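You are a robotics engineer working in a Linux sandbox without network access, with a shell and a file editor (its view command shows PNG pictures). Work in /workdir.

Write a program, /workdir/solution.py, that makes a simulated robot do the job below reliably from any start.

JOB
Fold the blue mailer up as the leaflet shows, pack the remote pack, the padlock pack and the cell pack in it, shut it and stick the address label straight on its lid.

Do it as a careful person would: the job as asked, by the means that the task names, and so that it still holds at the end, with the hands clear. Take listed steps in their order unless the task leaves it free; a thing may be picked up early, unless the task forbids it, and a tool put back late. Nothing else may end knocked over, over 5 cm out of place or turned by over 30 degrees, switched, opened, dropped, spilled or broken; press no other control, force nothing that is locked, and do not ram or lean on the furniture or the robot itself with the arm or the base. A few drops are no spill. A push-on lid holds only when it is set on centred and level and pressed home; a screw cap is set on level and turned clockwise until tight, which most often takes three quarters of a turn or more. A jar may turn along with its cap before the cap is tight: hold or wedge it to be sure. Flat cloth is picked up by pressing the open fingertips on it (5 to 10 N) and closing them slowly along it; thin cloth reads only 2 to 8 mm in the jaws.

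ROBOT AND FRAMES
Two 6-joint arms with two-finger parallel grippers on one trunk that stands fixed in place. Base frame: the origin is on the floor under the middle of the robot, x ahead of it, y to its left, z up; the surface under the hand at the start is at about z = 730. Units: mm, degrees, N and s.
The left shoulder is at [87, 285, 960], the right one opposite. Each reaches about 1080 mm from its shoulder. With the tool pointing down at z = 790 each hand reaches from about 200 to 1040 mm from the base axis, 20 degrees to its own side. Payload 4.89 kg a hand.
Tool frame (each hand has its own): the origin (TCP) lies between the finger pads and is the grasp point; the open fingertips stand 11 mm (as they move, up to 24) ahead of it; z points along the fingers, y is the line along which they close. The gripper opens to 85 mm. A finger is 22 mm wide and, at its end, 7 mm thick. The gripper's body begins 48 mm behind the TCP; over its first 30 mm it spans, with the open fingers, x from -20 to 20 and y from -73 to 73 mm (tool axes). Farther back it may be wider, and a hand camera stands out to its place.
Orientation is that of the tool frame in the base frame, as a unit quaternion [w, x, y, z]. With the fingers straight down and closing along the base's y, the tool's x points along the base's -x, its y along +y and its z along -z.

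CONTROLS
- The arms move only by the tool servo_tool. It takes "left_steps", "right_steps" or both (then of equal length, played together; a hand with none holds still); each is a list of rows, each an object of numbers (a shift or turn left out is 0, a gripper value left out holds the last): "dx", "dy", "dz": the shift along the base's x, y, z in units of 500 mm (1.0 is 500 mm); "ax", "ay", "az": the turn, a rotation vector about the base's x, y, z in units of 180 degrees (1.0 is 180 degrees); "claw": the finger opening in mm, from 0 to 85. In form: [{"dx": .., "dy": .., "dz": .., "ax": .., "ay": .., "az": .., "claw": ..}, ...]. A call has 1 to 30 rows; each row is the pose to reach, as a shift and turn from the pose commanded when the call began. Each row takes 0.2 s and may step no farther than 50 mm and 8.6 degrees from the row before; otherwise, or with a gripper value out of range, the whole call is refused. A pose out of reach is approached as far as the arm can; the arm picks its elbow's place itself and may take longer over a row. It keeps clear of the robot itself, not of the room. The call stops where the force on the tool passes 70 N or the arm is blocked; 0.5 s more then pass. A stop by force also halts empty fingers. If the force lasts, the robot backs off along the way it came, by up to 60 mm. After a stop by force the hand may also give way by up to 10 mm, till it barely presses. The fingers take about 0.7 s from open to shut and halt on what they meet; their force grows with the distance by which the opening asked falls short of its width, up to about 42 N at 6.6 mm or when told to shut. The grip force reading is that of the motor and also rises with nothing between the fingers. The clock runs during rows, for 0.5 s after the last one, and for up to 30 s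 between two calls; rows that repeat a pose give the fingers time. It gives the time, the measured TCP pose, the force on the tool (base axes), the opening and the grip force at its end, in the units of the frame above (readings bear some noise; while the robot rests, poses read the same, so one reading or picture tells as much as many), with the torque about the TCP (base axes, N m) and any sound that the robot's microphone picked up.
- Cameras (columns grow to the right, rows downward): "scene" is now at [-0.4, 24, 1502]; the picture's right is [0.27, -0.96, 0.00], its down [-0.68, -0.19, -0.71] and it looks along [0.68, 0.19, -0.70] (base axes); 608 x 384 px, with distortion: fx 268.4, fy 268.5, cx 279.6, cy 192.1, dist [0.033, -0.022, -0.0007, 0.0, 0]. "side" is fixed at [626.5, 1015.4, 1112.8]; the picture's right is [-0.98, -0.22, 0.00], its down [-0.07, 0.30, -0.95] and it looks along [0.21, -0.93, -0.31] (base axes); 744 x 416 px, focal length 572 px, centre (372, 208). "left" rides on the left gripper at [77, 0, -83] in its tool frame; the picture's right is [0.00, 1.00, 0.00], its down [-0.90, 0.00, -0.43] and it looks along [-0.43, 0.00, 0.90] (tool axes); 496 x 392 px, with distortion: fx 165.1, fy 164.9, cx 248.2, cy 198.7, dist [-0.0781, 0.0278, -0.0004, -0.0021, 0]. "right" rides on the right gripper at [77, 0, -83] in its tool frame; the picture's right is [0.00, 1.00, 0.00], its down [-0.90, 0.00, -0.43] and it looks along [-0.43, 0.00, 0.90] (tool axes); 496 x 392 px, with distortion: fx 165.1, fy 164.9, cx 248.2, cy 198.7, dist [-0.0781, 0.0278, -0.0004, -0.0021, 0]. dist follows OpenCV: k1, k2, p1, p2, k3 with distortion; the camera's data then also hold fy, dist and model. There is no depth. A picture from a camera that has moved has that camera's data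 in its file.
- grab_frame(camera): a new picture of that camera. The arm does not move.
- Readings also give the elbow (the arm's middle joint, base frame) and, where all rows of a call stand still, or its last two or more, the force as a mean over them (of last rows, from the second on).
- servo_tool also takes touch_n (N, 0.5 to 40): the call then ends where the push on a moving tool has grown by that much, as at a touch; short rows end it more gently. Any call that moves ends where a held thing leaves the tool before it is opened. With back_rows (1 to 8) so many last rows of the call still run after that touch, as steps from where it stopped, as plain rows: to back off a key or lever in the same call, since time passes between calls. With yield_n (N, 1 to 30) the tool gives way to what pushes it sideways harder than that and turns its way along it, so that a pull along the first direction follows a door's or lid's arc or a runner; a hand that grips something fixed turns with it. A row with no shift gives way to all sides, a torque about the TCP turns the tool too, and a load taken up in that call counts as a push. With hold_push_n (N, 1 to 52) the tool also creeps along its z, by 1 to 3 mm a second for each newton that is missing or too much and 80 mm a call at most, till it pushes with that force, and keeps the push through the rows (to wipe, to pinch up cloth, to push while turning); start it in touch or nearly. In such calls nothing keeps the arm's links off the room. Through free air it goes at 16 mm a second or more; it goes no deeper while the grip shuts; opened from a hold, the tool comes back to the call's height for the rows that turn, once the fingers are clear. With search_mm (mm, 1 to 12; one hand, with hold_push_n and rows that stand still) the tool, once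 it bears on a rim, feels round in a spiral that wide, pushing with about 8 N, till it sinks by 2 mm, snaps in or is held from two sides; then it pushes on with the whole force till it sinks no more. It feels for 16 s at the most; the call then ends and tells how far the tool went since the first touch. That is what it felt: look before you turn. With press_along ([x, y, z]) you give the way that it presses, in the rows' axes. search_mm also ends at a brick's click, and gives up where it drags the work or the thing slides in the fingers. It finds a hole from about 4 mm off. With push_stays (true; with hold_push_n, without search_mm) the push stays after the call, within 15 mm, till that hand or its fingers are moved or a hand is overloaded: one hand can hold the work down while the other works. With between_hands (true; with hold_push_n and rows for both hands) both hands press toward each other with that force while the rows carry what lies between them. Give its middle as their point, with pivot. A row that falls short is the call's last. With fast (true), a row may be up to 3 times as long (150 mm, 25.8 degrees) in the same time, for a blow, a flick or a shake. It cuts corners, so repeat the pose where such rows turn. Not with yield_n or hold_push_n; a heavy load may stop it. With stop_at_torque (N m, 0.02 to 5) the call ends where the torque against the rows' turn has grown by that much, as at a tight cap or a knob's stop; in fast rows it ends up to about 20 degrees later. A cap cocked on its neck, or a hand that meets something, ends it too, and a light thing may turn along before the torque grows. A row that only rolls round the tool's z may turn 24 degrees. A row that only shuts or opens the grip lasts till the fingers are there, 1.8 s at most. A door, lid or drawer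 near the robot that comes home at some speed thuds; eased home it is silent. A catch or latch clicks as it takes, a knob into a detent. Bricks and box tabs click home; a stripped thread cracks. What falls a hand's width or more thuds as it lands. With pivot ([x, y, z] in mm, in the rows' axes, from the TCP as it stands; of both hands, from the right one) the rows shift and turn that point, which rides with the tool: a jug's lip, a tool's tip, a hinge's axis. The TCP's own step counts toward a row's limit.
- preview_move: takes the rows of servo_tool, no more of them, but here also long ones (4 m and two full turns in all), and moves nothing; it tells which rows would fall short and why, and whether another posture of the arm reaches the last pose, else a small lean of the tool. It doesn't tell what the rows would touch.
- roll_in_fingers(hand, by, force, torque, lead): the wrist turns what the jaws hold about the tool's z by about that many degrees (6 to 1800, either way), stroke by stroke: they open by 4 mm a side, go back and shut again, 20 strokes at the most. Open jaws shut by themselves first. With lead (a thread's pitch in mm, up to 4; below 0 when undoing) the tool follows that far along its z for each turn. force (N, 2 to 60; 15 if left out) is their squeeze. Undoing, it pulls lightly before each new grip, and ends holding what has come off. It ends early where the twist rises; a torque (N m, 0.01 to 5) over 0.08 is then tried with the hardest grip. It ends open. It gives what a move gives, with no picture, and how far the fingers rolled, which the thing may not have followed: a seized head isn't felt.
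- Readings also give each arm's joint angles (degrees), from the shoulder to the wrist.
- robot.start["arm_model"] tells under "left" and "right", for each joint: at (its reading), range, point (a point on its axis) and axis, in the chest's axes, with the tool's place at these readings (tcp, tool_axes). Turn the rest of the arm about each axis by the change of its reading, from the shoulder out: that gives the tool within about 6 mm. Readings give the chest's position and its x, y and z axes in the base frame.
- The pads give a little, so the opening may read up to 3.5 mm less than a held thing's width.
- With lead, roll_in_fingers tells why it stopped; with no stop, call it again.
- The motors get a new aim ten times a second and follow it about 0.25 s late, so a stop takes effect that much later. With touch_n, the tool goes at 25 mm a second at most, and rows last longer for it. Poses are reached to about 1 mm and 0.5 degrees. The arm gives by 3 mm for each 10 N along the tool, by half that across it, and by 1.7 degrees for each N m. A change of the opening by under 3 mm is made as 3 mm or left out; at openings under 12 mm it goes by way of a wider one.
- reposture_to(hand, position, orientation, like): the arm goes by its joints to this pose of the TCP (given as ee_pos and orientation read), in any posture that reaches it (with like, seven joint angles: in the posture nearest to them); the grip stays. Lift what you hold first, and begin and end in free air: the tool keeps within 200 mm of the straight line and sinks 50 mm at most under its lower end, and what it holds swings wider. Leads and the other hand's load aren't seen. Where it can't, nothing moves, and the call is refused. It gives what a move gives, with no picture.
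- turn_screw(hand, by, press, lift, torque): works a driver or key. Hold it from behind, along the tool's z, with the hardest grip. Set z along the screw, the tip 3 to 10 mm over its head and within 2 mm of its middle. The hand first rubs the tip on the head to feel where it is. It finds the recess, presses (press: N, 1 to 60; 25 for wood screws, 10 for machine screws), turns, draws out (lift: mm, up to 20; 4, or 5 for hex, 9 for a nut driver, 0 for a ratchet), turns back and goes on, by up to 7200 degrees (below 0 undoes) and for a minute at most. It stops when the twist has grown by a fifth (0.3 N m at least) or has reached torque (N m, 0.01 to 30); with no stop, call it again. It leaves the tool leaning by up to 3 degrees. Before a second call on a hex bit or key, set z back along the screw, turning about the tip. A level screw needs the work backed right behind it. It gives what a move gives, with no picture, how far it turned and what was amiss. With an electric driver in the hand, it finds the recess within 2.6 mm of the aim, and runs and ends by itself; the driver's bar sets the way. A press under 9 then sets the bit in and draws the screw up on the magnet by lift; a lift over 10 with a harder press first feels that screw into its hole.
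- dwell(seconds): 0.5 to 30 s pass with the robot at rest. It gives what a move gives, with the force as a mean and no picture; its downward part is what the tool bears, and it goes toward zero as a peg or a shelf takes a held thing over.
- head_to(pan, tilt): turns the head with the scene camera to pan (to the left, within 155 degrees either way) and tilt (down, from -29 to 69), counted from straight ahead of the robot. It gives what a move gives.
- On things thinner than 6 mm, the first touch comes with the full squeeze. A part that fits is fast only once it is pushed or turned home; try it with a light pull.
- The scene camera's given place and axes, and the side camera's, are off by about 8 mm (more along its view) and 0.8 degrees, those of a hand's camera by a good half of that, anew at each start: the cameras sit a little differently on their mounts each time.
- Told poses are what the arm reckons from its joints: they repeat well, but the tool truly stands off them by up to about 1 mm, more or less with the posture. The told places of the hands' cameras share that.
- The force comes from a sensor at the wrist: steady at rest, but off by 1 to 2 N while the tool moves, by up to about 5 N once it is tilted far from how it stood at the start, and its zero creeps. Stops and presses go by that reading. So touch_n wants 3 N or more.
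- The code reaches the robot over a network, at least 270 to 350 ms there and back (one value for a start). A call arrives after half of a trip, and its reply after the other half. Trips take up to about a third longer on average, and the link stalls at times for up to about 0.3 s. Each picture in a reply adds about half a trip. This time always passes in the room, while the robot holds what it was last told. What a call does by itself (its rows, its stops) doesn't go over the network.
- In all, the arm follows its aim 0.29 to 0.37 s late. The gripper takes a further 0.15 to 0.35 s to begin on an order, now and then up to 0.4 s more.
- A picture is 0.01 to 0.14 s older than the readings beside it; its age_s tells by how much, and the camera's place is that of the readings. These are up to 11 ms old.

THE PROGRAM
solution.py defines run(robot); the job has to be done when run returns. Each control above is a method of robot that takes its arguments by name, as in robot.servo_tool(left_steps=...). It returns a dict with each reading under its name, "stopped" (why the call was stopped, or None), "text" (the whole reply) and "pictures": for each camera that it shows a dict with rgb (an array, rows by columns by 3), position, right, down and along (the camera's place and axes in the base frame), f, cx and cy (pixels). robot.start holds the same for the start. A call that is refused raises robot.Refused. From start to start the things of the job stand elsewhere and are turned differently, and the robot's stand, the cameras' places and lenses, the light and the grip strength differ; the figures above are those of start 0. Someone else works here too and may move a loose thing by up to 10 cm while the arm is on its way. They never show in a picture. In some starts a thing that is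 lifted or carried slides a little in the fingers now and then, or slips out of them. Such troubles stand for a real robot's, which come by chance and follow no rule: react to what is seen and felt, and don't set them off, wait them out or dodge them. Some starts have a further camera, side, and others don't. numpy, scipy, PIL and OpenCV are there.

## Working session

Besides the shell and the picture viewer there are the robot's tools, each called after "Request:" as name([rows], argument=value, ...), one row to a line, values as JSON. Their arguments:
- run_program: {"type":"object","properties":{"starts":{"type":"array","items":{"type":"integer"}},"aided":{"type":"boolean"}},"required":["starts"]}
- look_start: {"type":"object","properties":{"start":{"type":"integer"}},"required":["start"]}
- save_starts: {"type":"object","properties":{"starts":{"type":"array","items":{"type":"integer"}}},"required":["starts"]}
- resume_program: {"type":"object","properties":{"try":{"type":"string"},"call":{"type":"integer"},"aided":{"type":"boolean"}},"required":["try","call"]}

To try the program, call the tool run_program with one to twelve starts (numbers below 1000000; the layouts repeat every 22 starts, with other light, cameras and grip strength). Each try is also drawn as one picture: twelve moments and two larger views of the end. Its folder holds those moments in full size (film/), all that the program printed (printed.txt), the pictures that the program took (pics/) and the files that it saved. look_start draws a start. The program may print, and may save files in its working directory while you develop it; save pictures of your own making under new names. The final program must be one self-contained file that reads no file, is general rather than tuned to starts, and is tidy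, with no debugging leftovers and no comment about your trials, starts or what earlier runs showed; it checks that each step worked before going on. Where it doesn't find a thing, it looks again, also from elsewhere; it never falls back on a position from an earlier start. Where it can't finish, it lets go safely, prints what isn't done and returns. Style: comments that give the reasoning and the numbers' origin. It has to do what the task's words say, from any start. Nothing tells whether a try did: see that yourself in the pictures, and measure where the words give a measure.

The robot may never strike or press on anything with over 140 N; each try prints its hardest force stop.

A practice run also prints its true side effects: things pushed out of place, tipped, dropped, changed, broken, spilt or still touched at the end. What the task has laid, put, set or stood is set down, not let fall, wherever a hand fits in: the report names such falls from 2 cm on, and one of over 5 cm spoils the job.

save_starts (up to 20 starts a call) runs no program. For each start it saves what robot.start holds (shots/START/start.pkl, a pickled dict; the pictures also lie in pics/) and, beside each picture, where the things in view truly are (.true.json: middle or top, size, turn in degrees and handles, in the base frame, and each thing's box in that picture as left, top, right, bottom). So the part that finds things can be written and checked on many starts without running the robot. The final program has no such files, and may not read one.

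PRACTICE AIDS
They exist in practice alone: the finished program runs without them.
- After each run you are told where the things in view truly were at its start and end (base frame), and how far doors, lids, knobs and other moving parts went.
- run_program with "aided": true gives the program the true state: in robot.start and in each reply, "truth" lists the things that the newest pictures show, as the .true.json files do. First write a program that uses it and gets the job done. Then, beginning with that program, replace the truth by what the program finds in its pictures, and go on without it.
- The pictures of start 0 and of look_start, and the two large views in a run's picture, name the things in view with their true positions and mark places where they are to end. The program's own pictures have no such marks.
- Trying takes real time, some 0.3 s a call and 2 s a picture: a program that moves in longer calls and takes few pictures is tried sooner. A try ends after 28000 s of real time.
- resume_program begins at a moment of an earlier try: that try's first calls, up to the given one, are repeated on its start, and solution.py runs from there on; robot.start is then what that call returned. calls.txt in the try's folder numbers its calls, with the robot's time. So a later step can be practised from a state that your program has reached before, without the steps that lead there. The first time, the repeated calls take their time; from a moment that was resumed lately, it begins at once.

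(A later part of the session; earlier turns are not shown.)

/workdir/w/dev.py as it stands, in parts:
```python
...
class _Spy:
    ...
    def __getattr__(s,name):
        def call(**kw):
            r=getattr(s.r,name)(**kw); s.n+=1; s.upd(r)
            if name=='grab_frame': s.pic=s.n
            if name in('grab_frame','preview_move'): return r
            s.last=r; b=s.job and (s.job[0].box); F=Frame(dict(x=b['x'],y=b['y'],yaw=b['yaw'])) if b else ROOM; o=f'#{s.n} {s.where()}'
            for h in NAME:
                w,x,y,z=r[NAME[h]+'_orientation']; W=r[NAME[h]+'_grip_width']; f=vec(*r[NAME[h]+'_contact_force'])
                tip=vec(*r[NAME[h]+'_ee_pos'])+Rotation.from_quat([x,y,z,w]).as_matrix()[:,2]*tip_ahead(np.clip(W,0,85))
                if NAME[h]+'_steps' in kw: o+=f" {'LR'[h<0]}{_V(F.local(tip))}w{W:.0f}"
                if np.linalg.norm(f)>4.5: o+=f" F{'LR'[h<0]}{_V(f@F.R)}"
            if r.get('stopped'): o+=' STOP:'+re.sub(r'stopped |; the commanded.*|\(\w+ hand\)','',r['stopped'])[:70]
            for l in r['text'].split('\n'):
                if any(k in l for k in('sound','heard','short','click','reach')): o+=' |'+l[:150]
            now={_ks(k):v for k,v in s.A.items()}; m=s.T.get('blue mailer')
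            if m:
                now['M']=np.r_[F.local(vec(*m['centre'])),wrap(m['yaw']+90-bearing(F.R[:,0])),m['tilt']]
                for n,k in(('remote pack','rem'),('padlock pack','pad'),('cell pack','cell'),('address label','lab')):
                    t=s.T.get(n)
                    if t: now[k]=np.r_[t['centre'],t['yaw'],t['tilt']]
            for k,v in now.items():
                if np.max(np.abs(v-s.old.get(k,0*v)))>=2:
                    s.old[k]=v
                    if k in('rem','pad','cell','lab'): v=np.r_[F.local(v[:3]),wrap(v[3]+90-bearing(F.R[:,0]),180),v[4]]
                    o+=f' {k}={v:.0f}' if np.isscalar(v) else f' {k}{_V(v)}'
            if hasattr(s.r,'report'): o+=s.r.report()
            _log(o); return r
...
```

Request:
run_program(starts=[0,3,8,13], aided=true)

```text
start 0: the program ran to its end; ended at 3 s after 2 calls; force stops 0; side effects: none; picture: runs/031_start0/film.png
truly, at the start (base frame, mm): blue mailer middle [742.0, 211.0, 731.0], turned -62.0 degrees; remote pack middle [671.0, 32.0, 739.0], turned 67.0 degrees; blue mailer inside top [745.0, 213.0, 733.0], turned -62.0 degrees; padlock pack middle [775.0, -34.0, 738.0], turned 85.0 degrees; cell pack middle [976.0, 58.0, 738.0], turned -58.0 degrees; address label middle [851.0, 463.0, 806.0], turned -62.0 degrees; green lead middle [727.0, -120.0, 734.0]; black lead middle [727.0, -225.0, 734.0]; blue mailer left inner wall middle [651.0, 382.0, 731.0], turned to -0.0 degrees (shut 90.0, open 0.0); blue mailer left wall top middle [667.0, 352.0, 731.0], turned to -0.0 degrees (shut 90.0, open 0.0); blue mailer left front ear middle [617.0, 273.0, 731.0], turned to -0.0 degrees (shut 90.0, open 0.0); blue mailer left outer wall middle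 [684.0, 322.0, 731.0], turned to -0.0 degrees (shut 90.0, open 0.0); white lead middle [726.0, -330.0, 734.0]; green plug middle [828.0, -146.0, 737.0], turned -90.0 degrees; black plug middle [818.0, -199.0, 737.0], turned -90.0 degrees; green plug middle [828.0, -94.0, 737.0], turned -90.0 degrees
truly, at the end (base frame, mm): blue mailer middle [742.0, 211.0, 731.0], turned -62.0 degrees; remote pack middle [671.0, 32.0, 739.0], turned 67.0 degrees; blue mailer inside top [745.0, 213.0, 733.0], turned -62.0 degrees; padlock pack middle [775.0, -34.0, 738.0], turned 85.0 degrees; cell pack middle [976.0, 58.0, 738.0], turned -58.0 degrees; address label middle [851.0, 463.0, 806.0], turned -62.0 degrees; blue mailer left inner wall middle [651.0, 382.0, 731.0], turned to -0.0 degrees (shut 90.0, open 0.0); blue mailer left wall top middle [667.0, 352.0, 731.0], turned to -0.0 degrees (shut 90.0, open 0.0); blue mailer left front ear middle [617.0, 273.0, 731.0], turned to -0.0 degrees (shut 90.0, open 0.0); white lead middle [726.0, -330.0, 734.0]; blue mailer left outer wall middle [684.0, 322.0, 731.0], turned to -0.0 degrees (shut 90.0, open 0.0); white plug middle [817.0, -356.0, 737.0], turned -90.0 degrees; blue mailer left back ear middle [762.0, 349.0, 731.0], turned to 0.0 degrees (shut 90.0, open 0.0); black lead middle [727.0, -225.0, 734.0]; blue mailer front wall middle [669.0, 172.0, 731.0], turned to 0.0 degrees (shut 90.0, open 0.0); white plug middle [817.0, -304.0, 737.0], turned -90.0 degrees
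truly, parts that move: blue mailer left inner wall turns from 90 (shut) to 0 (open) degrees: -0 at the start, -0 to -0 on the way, -0 at the end; blue mailer left wall top turns from 90 (shut) to 0 (open) degrees: -0 at the start, -0 to -0 on the way, -0 at the end; blue mailer left front ear turns from 90 (shut) to 0 (open) degrees: -0 at the start, -0 to -0 on the way, -0 at the end; blue mailer left outer wall turns from 90 (shut) to 0 (open) degrees: -0 at the start, -0 to -0 on the way, -0 at the end; blue mailer left back ear turns from 90 (shut) to 0 (open) degrees: 0 at the start, 0 to 0 on the way, 0 at the end; blue mailer front wall turns from 90 (shut) to 0 (open) degrees: 0 at the start, 0 to 0 on the way, 0 at the end
Stopped because no such method. Not done: find the things; clear the work place; raise the back wall; raise the front wall; fold the right side; fold the left side; pack the remote pack; pack the padlock pack; pack the cell pack; fold the tuck and the wings; shut the lid; stick the label on

start 3: the program ran to its end; ended at 2 s after 2 calls; force stops 0; side effects: none; picture: runs/031_start3/film.png
truly, at the start (base frame, mm): blue mailer middle [752.0, 160.0, 731.0], turned -103.0 degrees; remote pack middle [691.0, -87.0, 739.0], turned -99.0 degrees; blue mailer inside top [756.0, 160.0, 733.0], turned -103.0 degrees; padlock pack middle [924.0, -86.0, 738.0], turned 93.0 degrees; cell pack middle [839.0, -70.0, 738.0], turned 85.0 degrees; address label middle [914.0, 462.0, 806.0], turned -98.0 degrees; blue mailer left front ear middle [698.0, 288.0, 731.0], turned to -0.0 degrees (shut 90.0, open 0.0); green lead middle [727.0, -170.0, 734.0]; black lead middle [726.0, -275.0, 734.0]; blue mailer left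 inner wall middle [796.0, 349.0, 731.0], turned to -0.0 degrees (shut 90.0, open 0.0); blue mailer left wall top middle [788.0, 316.0, 731.0], turned to -0.0 degrees (shut 90.0, open 0.0); blue mailer left outer wall middle [780.0, 282.0, 731.0], turned to -0.0 degrees (shut 90.0, open 0.0); blue mailer front wall middle [672.0, 179.0, 731.0], turned to 0.0 degrees (shut 90.0, open 0.0); white lead middle [726.0, -380.0, 734.0]; blue mailer right inner wall middle [709.0, -28.0, 731.0], turned to -0.0 degrees (shut 90.0, open 0.0); green plug middle [828.0, -196.0, 737.0], turned -90.0 degrees
truly, at the end (base frame, mm): blue mailer middle [752.0, 160.0, 731.0], turned -103.0 degrees; remote pack middle [691.0, -87.0, 739.0], turned -99.0 degrees; blue mailer inside top [756.0, 160.0, 733.0], turned -103.0 degrees; padlock pack middle [924.0, -86.0, 738.0], turned 93.0 degrees; cell pack middle [839.0, -70.0, 738.0], turned 85.0 degrees; address label middle [914.0, 462.0, 806.0], turned -98.0 degrees; blue mailer left front ear middle [698.0, 288.0, 731.0], turned to -0.0 degrees (shut 90.0, open 0.0); blue mailer left inner wall middle [796.0, 349.0, 731.0], turned to -0.0 degrees (shut 90.0, open 0.0); blue mailer left wall top middle [788.0, 316.0, 731.0], turned to -0.0 degrees (shut 90.0, open 0.0); white lead middle [726.0, -380.0, 734.0]; blue mailer left outer wall middle [780.0, 282.0, 731.0], turned to -0.0 degrees (shut 90.0, open 0.0); blue mailer front wall middle [672.0, 179.0, 731.0], turned to 0.0 degrees (shut 90.0, open 0.0); black lead middle [726.0, -275.0, 734.0]; white plug middle [817.0, -406.0, 737.0], turned -90.0 degrees; blue mailer left back ear middle [857.0, 252.0, 731.0], turned to 0.0 degrees (shut 90.0, open 0.0); white plug middle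 [817.0, -354.0, 737.0], turned -90.0 degrees
truly, parts that move: blue mailer left front ear turns from 90 (shut) to 0 (open) degrees: -0 at the start, -0 to -0 on the way, -0 at the end; blue mailer left inner wall turns from 90 (shut) to 0 (open) degrees: -0 at the start, -0 to -0 on the way, -0 at the end; blue mailer left wall top turns from 90 (shut) to 0 (open) degrees: -0 at the start, -0 to -0 on the way, -0 at the end; blue mailer left outer wall turns from 90 (shut) to 0 (open) degrees: -0 at the start, -0 to -0 on the way, -0 at the end; blue mailer front wall turns from 90 (shut) to 0 (open) degrees: 0 at the start, 0 to 0 on the way, 0 at the end; blue mailer right inner wall turns from 90 (shut) to 0 (open) degrees: -0 at the start, -0 to -0 on the way, -0 at the end; blue mailer left back ear turns from 90 (shut) to 0 (open) degrees: 0 at the start, 0 to 0 on the way, 0 at the end
Stopped because no such method. Not done: find the things; clear the work place; raise the back wall; raise the front wall; fold the right side; fold the left side; pack the remote pack; pack the padlock pack; pack the cell pack; fold the tuck and the wings; shut the lid; stick the label on

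start 8: the program ran to its end; ended at 3 s after 2 calls; force stops 0; side effects: none; picture: runs/031_start8/film.png
truly, at the start (base frame, mm): blue mailer middle [745.0, 193.0, 731.0], turned -78.0 degrees; remote pack middle [668.0, -13.0, 739.0], turned -169.0 degrees; blue mailer inside top [749.0, 193.0, 733.0], turned -78.0 degrees; padlock pack middle [923.0, -51.0, 738.0], turned -127.0 degrees; cell pack middle [787.0, -80.0, 738.0], turned 26.0 degrees; address label middle [851.0, 433.0, 806.0], turned -94.0 degrees; blue mailer left front ear middle [643.0, 286.0, 731.0], turned to -0.0 degrees (shut 90.0, open 0.0); blue mailer left wall top middle [713.0, 349.0, 731.0], turned to -0.0 degrees (shut 90.0, open 0.0); blue mailer left outer wall middle [720.0, 315.0, 731.0], turned to -0.0 degrees (shut 90.0, open 0.0); blue mailer left inner wall middle [706.0, 382.0, 731.0], turned to -0.0 degrees (shut 90.0, open 0.0); blue mailer front wall middle [664.0, 176.0, 731.0], turned to 0.0 degrees (shut 90.0, open 0.0); blue mailer left back ear middle [802.0, 319.0, 731.0], turned to 0.0 degrees (shut 90.0, open 0.0); green lead middle [727.0, -170.0, 734.0]; black lead middle [726.0, -275.0, 734.0]; blue mailer back wall middle [827.0, 209.0, 731.0], turned to -0.0 degrees (shut 90.0, open 0.0); blue mailer right front ear middle [688.0, 66.0, 731.0], turned to -0.0 degrees (shut 90.0, open 0.0)
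truly, at the end (base frame, mm): blue mailer middle [745.0, 193.0, 731.0], turned -78.0 degrees; remote pack middle [668.0, -13.0, 739.0], turned -169.0 degrees; blue mailer inside top [749.0, 193.0, 733.0], turned -78.0 degrees; padlock pack middle [923.0, -51.0, 738.0], turned -127.0 degrees; cell pack middle [787.0, -80.0, 738.0], turned 26.0 degrees; address label middle [851.0, 433.0, 806.0], turned -94.0 degrees; blue mailer left front ear middle [643.0, 286.0, 731.0], turned to -0.0 degrees (shut 90.0, open 0.0); blue mailer left wall top middle [713.0, 349.0, 731.0], turned to -0.0 degrees (shut 90.0, open 0.0); blue mailer left outer wall middle [720.0, 315.0, 731.0], turned to -0.0 degrees (shut 90.0, open 0.0); blue mailer left inner wall middle [706.0, 382.0, 731.0], turned to -0.0 degrees (shut 90.0, open 0.0); blue mailer front wall middle [664.0, 176.0, 731.0], turned to 0.0 degrees (shut 90.0, open 0.0); white lead middle [726.0, -380.0, 734.0]; blue mailer left back ear middle [802.0, 319.0, 731.0], turned to 0.0 degrees (shut 90.0, open 0.0); black lead middle [726.0, -275.0, 734.0]; white plug middle [817.0, -406.0, 737.0], turned -90.0 degrees; blue mailer back wall middle [827.0, 209.0, 731.0], turned to -0.0 degrees (shut 90.0, open 0.0)
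truly, parts that move: blue mailer left front ear turns from 90 (shut) to 0 (open) degrees: -0 at the start, -0 to -0 on the way, -0 at the end; blue mailer left wall top turns from 90 (shut) to 0 (open) degrees: -0 at the start, -0 to -0 on the way, -0 at the end; blue mailer left outer wall turns from 90 (shut) to 0 (open) degrees: -0 at the start, -0 to -0 on the way, -0 at the end; blue mailer left inner wall turns from 90 (shut) to 0 (open) degrees: -0 at the start, -0 to -0 on the way, -0 at the end; blue mailer front wall turns from 90 (shut) to 0 (open) degrees: 0 at the start, 0 to 0 on the way, 0 at the end; blue mailer left back ear turns from 90 (shut) to 0 (open) degrees: 0 at the start, 0 to 0 on the way, 0 at the end; blue mailer back wall turns from 90 (shut) to 0 (open) degrees: -0 at the start, -0 to -0 on the way, -0 at the end; blue mailer right front ear turns from 90 (shut) to 0 (open) degrees: -0 at the start, -0 to -0 on the way, -0 at the end
Stopped because no such method. Not done: find the things; clear the work place; raise the back wall; raise the front wall; fold the right side; fold the left side; pack the remote pack; pack the padlock pack; pack the cell pack; fold the tuck and the wings; shut the lid; stick the label on

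start 13: the program ran to its end; ended at 3 s after 2 calls; force stops 0; side effects: none; picture: runs/031_start13/film.png
truly, at the start (base frame, mm): blue mailer middle [765.0, 232.0, 731.0], turned -81.0 degrees; remote pack middle [977.0, -37.0, 739.0], turned 136.0 degrees; blue mailer inside top [769.0, 232.0, 733.0], turned -81.0 degrees; padlock pack middle [867.0, -7.0, 738.0], turned -96.0 degrees; cell pack middle [695.0, -70.0, 738.0], turned 22.0 degrees; address label middle [854.0, 461.0, 806.0], turned -84.0 degrees; blue mailer left front ear middle [666.0, 329.0, 731.0], turned to -0.0 degrees (shut 90.0, open 0.0); blue mailer front wall middle [684.0, 218.0, 731.0], turned to 0.0 degrees (shut 90.0, open 0.0); blue mailer left outer wall middle [745.0, 355.0, 731.0], turned to -0.0 degrees (shut 90.0, open 0.0); blue mailer left wall top middle [739.0, 389.0, 731.0], turned to -0.0 degrees (shut 90.0, open 0.0); blue mailer left inner wall middle [734.0, 423.0, 731.0], turned to -0.0 degrees (shut 90.0, open 0.0); green lead middle [727.0, -170.0, 734.0]; blue mailer right front ear middle [704.0, 107.0, 731.0], turned to -0.0 degrees (shut 90.0, open 0.0); blue mailer left back ear middle [827.0, 356.0, 731.0], turned to 0.0 degrees (shut 90.0, open 0.0); black lead middle [726.0, -275.0, 734.0]; green plug middle [828.0, -144.0, 737.0], turned -90.0 degrees
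truly, at the end (base frame, mm): blue mailer middle [765.0, 232.0, 731.0], turned -81.0 degrees; remote pack middle [977.0, -37.0, 739.0], turned 136.0 degrees; blue mailer inside top [769.0, 232.0, 733.0], turned -81.0 degrees; padlock pack middle [867.0, -7.0, 738.0], turned -96.0 degrees; cell pack middle [695.0, -70.0, 738.0], turned 22.0 degrees; address label middle [854.0, 461.0, 806.0], turned -84.0 degrees; white lead middle [726.0, -380.0, 734.0]; blue mailer left front ear middle [666.0, 329.0, 731.0], turned to -0.0 degrees (shut 90.0, open 0.0); black lead middle [726.0, -275.0, 734.0]; blue mailer front wall middle [684.0, 218.0, 731.0], turned to 0.0 degrees (shut 90.0, open 0.0); white plug middle [817.0, -406.0, 737.0], turned -90.0 degrees; blue mailer left outer wall middle [745.0, 355.0, 731.0], turned to -0.0 degrees (shut 90.0, open 0.0); white plug middle [817.0, -354.0, 737.0], turned -90.0 degrees; blue mailer left wall top middle [739.0, 389.0, 731.0], turned to -0.0 degrees (shut 90.0, open 0.0); blue mailer left inner wall middle [734.0, 423.0, 731.0], turned to -0.0 degrees (shut 90.0, open 0.0); black plug middle [818.0, -301.0, 737.0], turned -90.0 degrees
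truly, parts that move: blue mailer left front ear turns from 90 (shut) to 0 (open) degrees: -0 at the start, -0 to -0 on the way, -0 at the end; blue mailer front wall turns from 90 (shut) to 0 (open) degrees: 0 at the start, 0 to 0 on the way, 0 at the end; blue mailer left outer wall turns from 90 (shut) to 0 (open) degrees: -0 at the start, -0 to -0 on the way, -0 at the end; blue mailer left wall top turns from 90 (shut) to 0 (open) degrees: -0 at the start, -0 to -0 on the way, -0 at the end; blue mailer left inner wall turns from 90 (shut) to 0 (open) degrees: -0 at the start, -0 to -0 on the way, -0 at the end; blue mailer right front ear turns from 90 (shut) to 0 (open) degrees: -0 at the start, -0 to -0 on the way, -0 at the end; blue mailer left back ear turns from 90 (shut) to 0 (open) degrees: 0 at the start, 0 to 0 on the way, 0 at the end
Stopped because no such method. Not done: find the things; clear the work place; raise the back wall; raise the front wall; fold the right side; fold the left side; pack the remote pack; pack the padlock pack; pack the cell pack; fold the tuck and the wings; shut the lid; stick the label on
```

```bash
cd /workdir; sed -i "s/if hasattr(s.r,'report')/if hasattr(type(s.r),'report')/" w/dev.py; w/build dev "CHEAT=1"
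```

```text
(no output)
```

Request:
run_program(starts=[0,3,13], aided=true)

```text
start 0: the program ran to its end; ended at 827 s after 400 calls; force stops 0; side effects: none; picture: runs/032_start0/film.png
truly, at the start (base frame, mm): blue mailer middle [742.0, 211.0, 731.0], turned -62.0 degrees; remote pack middle [671.0, 32.0, 739.0], turned 67.0 degrees; blue mailer inside top [745.0, 213.0, 733.0], turned -62.0 degrees; padlock pack middle [775.0, -34.0, 738.0], turned 85.0 degrees; cell pack middle [976.0, 58.0, 738.0], turned -58.0 degrees; address label middle [851.0, 463.0, 806.0], turned -62.0 degrees; green lead middle [727.0, -120.0, 734.0]; black lead middle [727.0, -225.0, 734.0]; blue mailer left inner wall middle [651.0, 382.0, 731.0], turned to -0.0 degrees (shut 90.0, open 0.0); blue mailer left wall top middle [667.0, 352.0, 731.0], turned to -0.0 degrees (shut 90.0, open 0.0); blue mailer left front ear middle [617.0, 273.0, 731.0], turned to -0.0 degrees (shut 90.0, open 0.0); blue mailer left outer wall middle [684.0, 322.0, 731.0], turned to -0.0 degrees (shut 90.0, open 0.0); white lead middle [726.0, -330.0, 734.0]; green plug middle [828.0, -146.0, 737.0], turned -90.0 degrees; black plug middle [818.0, -199.0, 737.0], turned -90.0 degrees; green plug middle [828.0, -94.0, 737.0], turned -90.0 degrees
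truly, at the end (base frame, mm): blue mailer middle [687.0, 219.0, 731.0], turned -90.0 degrees; remote pack middle [693.0, 275.0, 742.0], turned 88.0 degrees; blue mailer inside top [691.0, 219.0, 733.0], turned -90.0 degrees; padlock pack middle [693.0, 160.0, 741.0], turned 93.0 degrees; cell pack middle [694.0, 215.0, 741.0], turned -91.0 degrees; address label middle [688.0, 219.0, 794.0], turned -90.0 degrees; blue mailer right wall top middle [687.0, 129.0, 795.0], turned to 81.3 degrees (shut 90.0, open 0.0); blue mailer left wall top middle [687.0, 309.0, 795.0], turned to 87.8 degrees (shut 90.0, open 0.0); blue mailer right outer wall middle [687.0, 126.0, 763.0], turned to 89.6 degrees (shut 90.0, open 0.0); blue mailer right lid wing middle [689.0, 137.0, 769.0], turned to 89.1 degrees (shut 90.0, open 0.0); blue mailer left outer wall middle [687.0, 313.0, 763.0], turned to 89.6 degrees (shut 90.0, open 0.0); blue mailer right inner wall middle [687.0, 133.0, 765.0], turned to 97.9 degrees (shut 90.0, open 0.0); blue mailer left lid wing middle [689.0, 302.0, 769.0], turned to 89.1 degrees (shut 90.0, open 0.0); blue mailer right back ear middle [716.0, 129.0, 761.0], turned to 89.5 degrees (shut 90.0, open 0.0); blue mailer left inner wall middle [687.0, 306.0, 764.0], turned to 91.6 degrees (shut 90.0, open 0.0); blue mailer left back ear middle [715.0, 309.0, 761.0], turned to 89.5 degrees (shut 90.0, open 0.0)
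truly, parts that move: blue mailer left inner wall turns from 90 (shut) to 0 (open) degrees: -0 at the start, -0 to 110 on the way, 91.6 at the end; blue mailer left wall top turns from 90 (shut) to 0 (open) degrees: -0 at the start, -0 to 98.8 on the way, 87.8 at the end; blue mailer left front ear turns from 90 (shut) to 0 (open) degrees: -0 at the start, -0 to 172 on the way, 89.4 at the end; blue mailer left outer wall turns from 90 (shut) to 0 (open) degrees: -0 at the start, -0 to 90.4 on the way, 89.6 at the end; blue mailer left back ear turns from 90 (shut) to 0 (open) degrees: 0 at the start, -0.9 to 172 on the way, 89.5 at the end; blue mailer front wall turns from 90 (shut) to 0 (open) degrees: 0 at the start, 0 to 96.6 on the way, 89.3 at the end; blue mailer right outer wall turns from 90 (shut) to 0 (open) degrees: -0 at the start, -1.3 to 90.5 on the way, 89.6 at the end; blue mailer right back ear turns from 90 (shut) to 0 (open) degrees: 0 at the start, -13.3 to 172 on the way, 89.5 at the end
The mailer is folded, packed, shut and labelled.

start 3: the program ran to its end; ended at 127 s after 152 calls; force stops 1, the hardest at 96 N; side effects: none; picture: runs/032_start3/film.png
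truly, at the start (base frame, mm): blue mailer middle [752.0, 160.0, 731.0], turned -103.0 degrees; remote pack middle [691.0, -87.0, 739.0], turned -99.0 degrees; blue mailer inside top [756.0, 160.0, 733.0], turned -103.0 degrees; padlock pack middle [924.0, -86.0, 738.0], turned 93.0 degrees; cell pack middle [839.0, -70.0, 738.0], turned 85.0 degrees; address label middle [914.0, 462.0, 806.0], turned -98.0 degrees; blue mailer left front ear middle [698.0, 288.0, 731.0], turned to -0.0 degrees (shut 90.0, open 0.0); green lead middle [727.0, -170.0, 734.0]; black lead middle [726.0, -275.0, 734.0]; blue mailer left inner wall middle [796.0, 349.0, 731.0], turned to -0.0 degrees (shut 90.0, open 0.0); blue mailer left wall top middle [788.0, 316.0, 731.0], turned to -0.0 degrees (shut 90.0, open 0.0); blue mailer left outer wall middle [780.0, 282.0, 731.0], turned to -0.0 degrees (shut 90.0, open 0.0); blue mailer front wall middle [672.0, 179.0, 731.0], turned to 0.0 degrees (shut 90.0, open 0.0); white lead middle [726.0, -380.0, 734.0]; blue mailer right inner wall middle [709.0, -28.0, 731.0], turned to -0.0 degrees (shut 90.0, open 0.0); green plug middle [828.0, -196.0, 737.0], turned -90.0 degrees
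truly, at the end (base frame, mm): blue mailer middle [752.0, 160.0, 731.0], turned -103.0 degrees; remote pack middle [632.0, -224.0, 739.0], turned -180.0 degrees; blue mailer inside top [756.0, 160.0, 733.0], turned -103.0 degrees; padlock pack middle [924.0, -86.0, 738.0], turned 93.0 degrees; cell pack middle [628.0, -135.0, 738.0], turned 0.0 degrees; address label middle [914.0, 462.0, 806.0], turned -98.0 degrees; green plug middle [828.0, -144.0, 737.0], turned -90.0 degrees; blue mailer right lid wing middle [889.0, 21.0, 731.0], turned to 0.0 degrees (shut 90.0, open 0.0); green plug middle [828.0, -196.0, 737.0], turned -90.0 degrees; blue mailer right back ear middle [806.0, 32.0, 731.0], turned to 0.0 degrees (shut 90.0, open 0.0); black plug middle [818.0, -249.0, 737.0], turned -90.0 degrees; green lead middle [727.0, -170.0, 734.0]; blue mailer right inner wall middle [709.0, -28.0, 731.0], turned to -0.0 degrees (shut 90.0, open 0.0); blue mailer right wall top middle [716.0, 5.0, 731.0], turned to -0.0 degrees (shut 90.0, open 0.0); blue mailer lid middle [913.0, 123.0, 731.0], turned to -0.0 degrees (shut 90.0, open 0.0); blue mailer tuck flap middle [988.0, 106.0, 731.0], turned to -0.0 degrees (shut 90.0, open 0.0)
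truly, parts that move: blue mailer left front ear turns from 90 (shut) to 0 (open) degrees: -0 at the start, -0 to -0 on the way, -0 at the end; blue mailer left inner wall turns from 90 (shut) to 0 (open) degrees: -0 at the start, -0 to -0 on the way, -0 at the end; blue mailer left wall top turns from 90 (shut) to 0 (open) degrees: -0 at the start, -0 to -0 on the way, -0 at the end; blue mailer left outer wall turns from 90 (shut) to 0 (open) degrees: -0 at the start, -0 to -0 on the way, -0 at the end; blue mailer front wall turns from 90 (shut) to 0 (open) degrees: 0 at the start, 0 to 0 on the way, 0 at the end; blue mailer right inner wall turns from 90 (shut) to 0 (open) degrees: -0 at the start, -0 to -0 on the way, -0 at the end; blue mailer left back ear turns from 90 (shut) to 0 (open) degrees: 0 at the start, 0 to 0 on the way, 0 at the end; blue mailer back wall turns from 90 (shut) to 0 (open) degrees: -0 at the start, -0 to -0 on the way, -0 at the end
Stopped because stopped in row 4 (right hand): the force on the tool passed its limit at 96 N (the readings are from after the stop); the commanded pose is now the measured one. Not done: clear the work place; raise the back wall; raise the front wall; fold the right side; fold the left side; pack the remote pack; pack the padlock pack; pack the cell pack; fold the tuck and the wings; shut the lid; stick the label on

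start 13: the program ran to its end; ended at 127 s after 144 calls; force stops 0; side effects: none; picture: runs/032_start13/film.png
truly, at the start (base frame, mm): blue mailer middle [765.0, 232.0, 731.0], turned -81.0 degrees; remote pack middle [977.0, -37.0, 739.0], turned 136.0 degrees; blue mailer inside top [769.0, 232.0, 733.0], turned -81.0 degrees; padlock pack middle [867.0, -7.0, 738.0], turned -96.0 degrees; cell pack middle [695.0, -70.0, 738.0], turned 22.0 degrees; address label middle [854.0, 461.0, 806.0], turned -84.0 degrees; blue mailer left front ear middle [666.0, 329.0, 731.0], turned to -0.0 degrees (shut 90.0, open 0.0); blue mailer front wall middle [684.0, 218.0, 731.0], turned to 0.0 degrees (shut 90.0, open 0.0); blue mailer left outer wall middle [745.0, 355.0, 731.0], turned to -0.0 degrees (shut 90.0, open 0.0); blue mailer left wall top middle [739.0, 389.0, 731.0], turned to -0.0 degrees (shut 90.0, open 0.0); blue mailer left inner wall middle [734.0, 423.0, 731.0], turned to -0.0 degrees (shut 90.0, open 0.0); green lead middle [727.0, -170.0, 734.0]; blue mailer right front ear middle [704.0, 107.0, 731.0], turned to -0.0 degrees (shut 90.0, open 0.0); blue mailer left back ear middle [827.0, 356.0, 731.0], turned to 0.0 degrees (shut 90.0, open 0.0); black lead middle [726.0, -275.0, 734.0]; green plug middle [828.0, -144.0, 737.0], turned -90.0 degrees
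truly, at the end (base frame, mm): blue mailer middle [765.0, 232.0, 732.0], turned -81.0 degrees; remote pack middle [976.0, -37.0, 739.0], turned 136.0 degrees; blue mailer inside top [769.0, 232.0, 733.0], turned -81.0 degrees; padlock pack middle [630.0, -212.0, 738.0], turned -180.0 degrees; cell pack middle [629.0, -133.0, 738.0], turned 0.0 degrees; address label middle [854.0, 461.0, 806.0], turned -84.0 degrees; green plug middle [828.0, -144.0, 737.0], turned -90.0 degrees; blue mailer right inner wall middle [797.0, 40.0, 732.0], turned to -0.0 degrees (shut 90.0, open 0.0); blue mailer right lid wing middle [945.0, 155.0, 731.0], turned to 0.0 degrees (shut 90.0, open 0.0); blue mailer right back ear middle [864.0, 134.0, 732.0], turned to 0.0 degrees (shut 90.0, open 0.0); blue mailer right wall top middle [792.0, 74.0, 732.0], turned to -0.0 degrees (shut 90.0, open 0.0); green plug middle [828.0, -196.0, 737.0], turned -90.0 degrees; blue mailer right outer wall middle [786.0, 108.0, 732.0], turned to 0.0 degrees (shut 90.0, open 0.0); black plug middle [818.0, -249.0, 737.0], turned -90.0 degrees; green lead middle [727.0, -170.0, 734.0]; blue mailer lid middle [928.0, 259.0, 731.0], turned to -0.0 degrees (shut 90.0, open 0.0)
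truly, parts that move: blue mailer left front ear turns from 90 (shut) to 0 (open) degrees: -0 at the start, -0 to -0 on the way, -0 at the end; blue mailer front wall turns from 90 (shut) to 0 (open) degrees: 0 at the start, 0 to 0 on the way, 0 at the end; blue mailer left outer wall turns from 90 (shut) to 0 (open) degrees: -0 at the start, -0 to -0 on the way, -0 at the end; blue mailer left wall top turns from 90 (shut) to 0 (open) degrees: -0 at the start, -0 to -0 on the way, -0 at the end; blue mailer left inner wall turns from 90 (shut) to 0 (open) degrees: -0 at the start, -0 to -0 on the way, -0 at the end; blue mailer right front ear turns from 90 (shut) to 0 (open) degrees: -0 at the start, -0 to -0 on the way, 0 at the end; blue mailer left back ear turns from 90 (shut) to 0 (open) degrees: 0 at the start, 0 to 0 on the way, 0 at the end; blue mailer back wall turns from 90 (shut) to 0 (open) degrees: -0 at the start, -0 to -0 on the way, -0 at the end
Stopped because something slipped out of the left hand. Not done: clear the work place; raise the back wall; raise the front wall; fold the right side; fold the left side; pack the remote pack; pack the padlock pack; pack the cell pack; fold the tuck and the wings; shut the lid; stick the label on
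```

View /workdir/runs/032_start0/film.png

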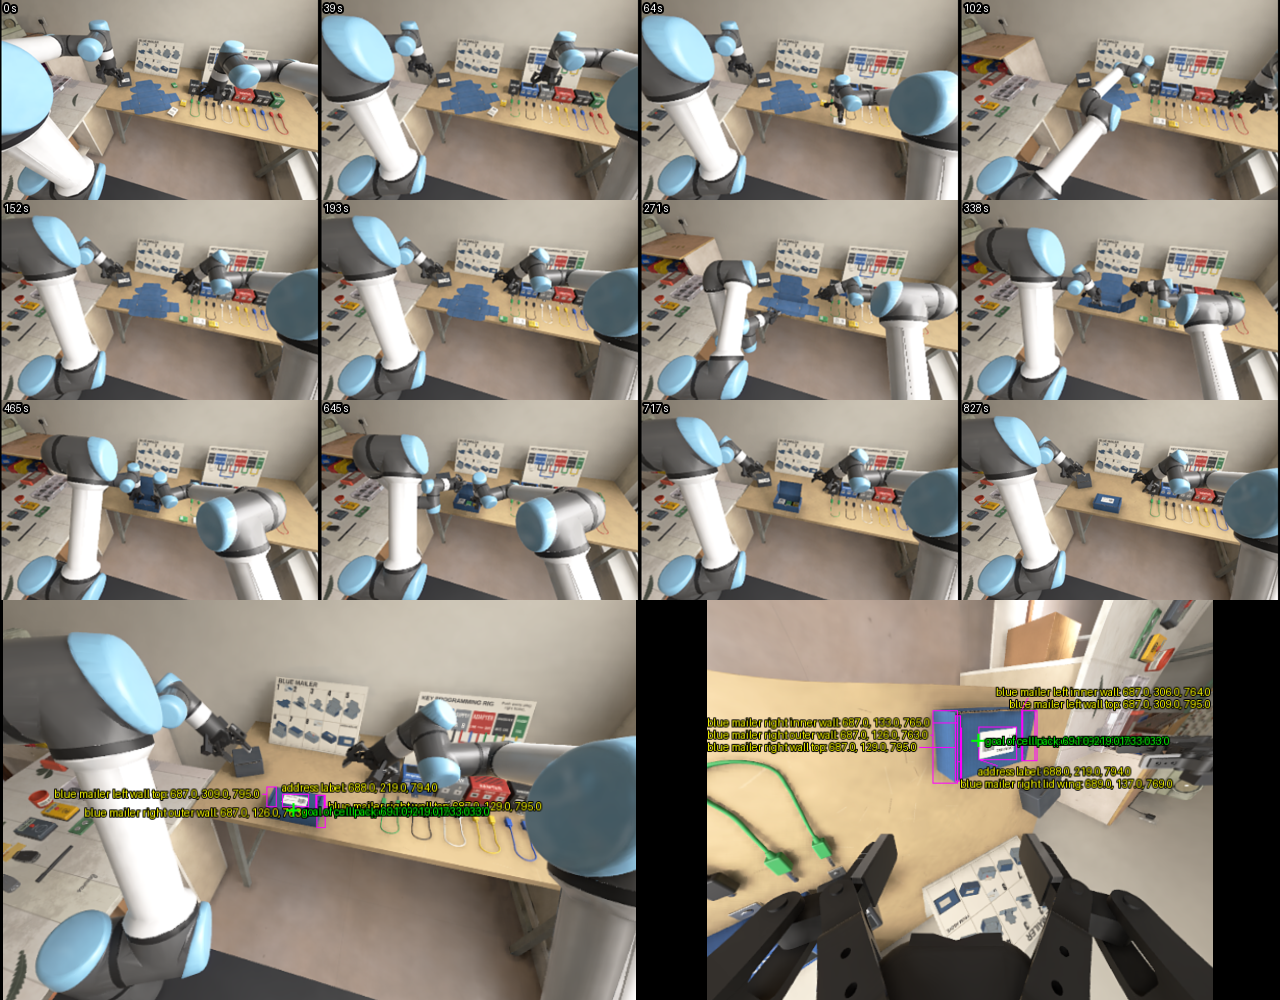

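```bash
cd /workdir; grep -E "look#|see#|==|EXC|STOP|click" runs/032_start0/log.txt | w/fl | cut -c1-170
```

```text
== 0 find the things after call 0 t=0
== 1 clear the work place after call 20 t=36
  see#29 rem 0.97 err(-1.1,0.2,-0.4)
  see#45 pad 0.81 err(1.0,1.0,-0.3)
#51 set_down3 R(-307,-347,6)w40 STOP:in row 4 : touch 
  see#67 cel 0.94 err(0.5,1.0,-0.3)
#73 set_down3 L(-220,-176,8)w36 STOP:in row 4 : touch 
== 2 raise the back wall after call 81 t=125
  look#83 0.95 err(0.4,0.3,-0.4)
#89 drag_to_edge16 L(-9,123,66)w40 R(-103,-56,65)w40 STOP:in row 2 : the held thing left the tool
  look#93 0.99 err(-0.0,-0.1,-0.8)
  look#102 0.96 err(-0.6,0.6,-0.5)
  look#111 0.96 err(0.0,0.3,-0.3)
  look#120 0.96 err(0.2,0.4,-0.5)
  look#132 0.83 err(-0.4,0.4,0.1) back=39/41 lid=2/5
  look#145 0.89 err(-1.2,0.4,-0.2) back=80/83 lid=5/1
== 3 raise the front wall after call 145 t=273
  look#151 0.92 err(-0.5,-0.0,-0.0) front=48/48 back=76/78
== 4 fold the right side after call 151 t=287
  look#156 0.56 err(-0.7,0.7,-0.1) back=74/77
  look#164 0.63 err(-0.7,0.7,-0.3) back=68/71
  look#171 0.59 err(0.3,1.4,-0.2) back=68/71 Ro=40/84 CHEAT
#180 roll_side16 R(-1,-73,35)w41 STOP:in row 14 : the held thing left the tool Rs=87 Ri=45 M(0,1,2,0,0)
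#191 press_side6 R(0,-88,66)w0 FR(-2,-2,10) |heard: click Rs=80 Ri=99
  look#202 0.63 err(-0.5,1.3,-0.1) back=87/90 Ro=88/90
== 5 fold the left side after call 202 t=404
  look#208 0.57 err(-0.9,0.8,-0.5) front=85/90 back=88/90
  look#216 0.59 err(-1.3,1.3,-0.5) front=84/89 back=87/90
#227 roll_side20 L(0,86,8)w19 STOP:in row 3 : the held thing left the tool Li=109 Ls=70
#235 press_side6 L(1,88,66)w0 FL(-3,0,11) |heard: click Li=92 Ls=87 Lfe=89
  look#238 0.63 err(-1.3,-0.1,-0.7) back=86/90 Lo=96/90
== 6 pack the remote pack after call 240 t=487
  look#242 0.63 err(-1.3,0.2,-1.0) lid=5/-1
  see#245 rem 0.95 err(0.1,0.9,-0.3)
  look#252 0.59 err(-1.1,-0.1,-0.7) lid=5/-1
#254 set_down3 R(5,28,9)w46 STOP:in row 20 : touch 
  see#259 rem 0.88 err(-0.0,-0.3,-0.2)
  see#265 rem 0.78 err(-0.9,0.1,-0.0)
== 7 pack the padlock pack after call 266 t=535
  look#268 0.62 err(-1.8,0.7,-0.5) lid=5/-1
  see#271 pad 0.34 err(0.6,8.9,0.4) CHEAT
  look#278 0.59 err(-1.4,-0.4,-0.4) lid=5/-1
  see#285 pad 0.50 err(0.1,-1.0,-0.7) CHEAT
  see#291 pad 0.67 err(-1.0,1.6,-1.7)
== 8 pack the cell pack after call 292 t=582
  look#294 0.61 err(-1.1,0.3,-1.3) lid=6/-1
  see#297 cel 0.78 err(0.1,2.8,-0.3)
  look#304 0.54 err(-0.7,-0.4,-1.1) lid=6/-1
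#306 set_down3 R(5,-3,9)w36 STOP:in row 20 : touch 
  see#311 cel 0.90 err(-1.5,0.3,-1.7)
== 9 fold the tuck and the wings after call 312 t=620
  look#314 0.53 err(-1.8,0.4,-0.5) lid=5/-1
  look#325 0.53 err(-1.8,-0.7,-1.0) lid=-9/-20 tuck=60/75 CHEAT
  look#332 0.61 err(-0.8,-0.4,-0.8) lid=-9/-22 Lw=86/88 CHEAT
  look#343 0.46 err(1.3,0.6,-1.6) lid=-9/-23 Rw=86/84 CHEAT
== 10 shut the lid after call 345 t=717
  look#347 0.62 err(-1.0,-0.5,-0.4) lid=-14/-23 tuck=72/75 CHEAT
  look#357 0.49 err(2.7,-0.4,1.6) lid=99/91 CHEAT
== 11 stick the label on after call 357 t=744
  see#362 add 1.00 err(0.5,0.6,-0.1)
  look#368 0.43 err(4.9,3.5,-2.9) lid=123/91 CHEAT
  look#400 0.47 err(-3.6,2.3,3.4) lid=88/92 CHEAT
== end call 400 t=826
```

```bash
cd /workdir; for s in 3 13; do echo S$s; tail -n 32 runs/032_start$s/log.txt | w/fl | cut -c1-200; done
```

```text
S3
#15 view_from1 R(25,-118,219)w85
#17 view_from1 R(180,-163,230)w85 M(0,0,1,0,0)
#19 view_from1 R(54,-377,230)w85
== 1 clear the work place after call 20 t=34
#26 travel6 L(-201,283,260)w85
#27 travel6 R(-12,-256,75)w85
  see#28 rem 0.99 err(0.0,-1.2,0.5)
#29 pick3 R(-4,-255,31)w60
#30 pick4 R(-3,-255,7)w60
#31 pick7 R(-3,-255,7)w46
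#32 carry1 R(-4,-255,33)w46 rem(-3,-255,35,5,0)
#33 carry1 R(-30,-401,19)w46 rem(-30,-402,21,-77,0)
#34 set_down3 R(-30,-401,6)w46 STOP:in row 4 : touch 
#35 set_down6 R(-30,-401,8)w53
#36 set_down7 R(-30,-401,36)w53
#41 travel6 L(-201,282,260)w85
#42 travel6 R(128,-206,75)w85
  see#43 cel 0.86 err(-0.3,-1.0,-0.4)
#44 pick3 R(137,-205,31)w50
#45 pick4 R(137,-205,7)w50
#46 pick7 R(136,-205,7)w36
#47 carry1 R(137,-205,32)w36 cell(137,-205,33,8,0)
#48 carry1 R(-54,-315,18)w36 cell(-54,-315,19,-77,0)
#49 set_down3 R(-54,-315,7)w36 STOP:in row 4 : touch 
#50 set_down6 R(-54,-315,8)w43
#51 set_down7 R(-54,-314,36)w43
#149 travel6 L(-201,282,260)w85
#150 travel6 R(198,-199,72)w85
  see#151 pad 0.88 err(-0.1,-1.7,2.0)
#152 pick3 R(202,-205,64)w82 STOP:in row 4 : the force on the tool passed its limit at 96 N (the reading
EXC Trouble('stopped in row 4 (right hand): the force on the tool passed its limit at 96 N (the readings are from after the stop); the commanded pose is now the measured one') @ move:642 < pick:1384 <
== end call 152 t=127
S13
#27 travel6 L(-102,270,260)w85
#28 travel6 R(-120,-276,75)w85
  see#29 cel 0.79 err(1.4,-1.5,0.0)
#30 pick3 R(-120,-287,32)w50
#31 pick4 R(-120,-287,6)w50
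#32 pick7 R(-120,-286,7)w36
#33 carry1 R(-120,-286,32)w36 cell(-120,-285,33,-78,0)
#34 carry1 R(-197,-338,19)w36 cell(-196,-336,20,80,0)
#35 set_down3 R(-196,-338,6)w36 STOP:in row 4 : touch 
#36 set_down6 R(-196,-338,7)w43
#37 set_down7 R(-197,-338,37)w43
#43 travel6 L(-102,270,260)w85
#44 travel6 R(52,-249,76)w85
  see#45 pad 0.83 err(0.6,0.3,-0.8)
#46 pick3 R(60,-252,31)w54
#47 pick4 R(60,-252,7)w54
#48 pick7 R(59,-252,6)w39
#49 carry1 R(60,-251,33)w39 pad(60,-251,35,-17,0)
#50 carry1 R(-209,-415,19)w39 pad(-209,-415,21,80,0)
#51 set_down3 R(-208,-415,6)w39 STOP:in row 4 : touch 
#52 set_down6 R(-208,-414,7)w47
#53 set_down7 R(-208,-415,37)w47
#137 travel6 R(-298,-641,260)w85
#138 travel6 L(148,-279,74)w85
  see#139 rem 0.89 err(-0.1,0.2,0.1)
#140 pick3 L(162,-300,35)w85
#141 pick4 L(163,-300,10)w85
#142 pick7 L(163,-300,11)w76
#143 carry1 L(163,-300,37)w73
#144 carry1 L(161,-300,36)w73 STOP:in row 1 : the held thing left the tool
EXC Trouble('something slipped out of the left hand') @ move:644 < carry:1392 < park:1411 < make_room:1426
== end call 144 t=126
```

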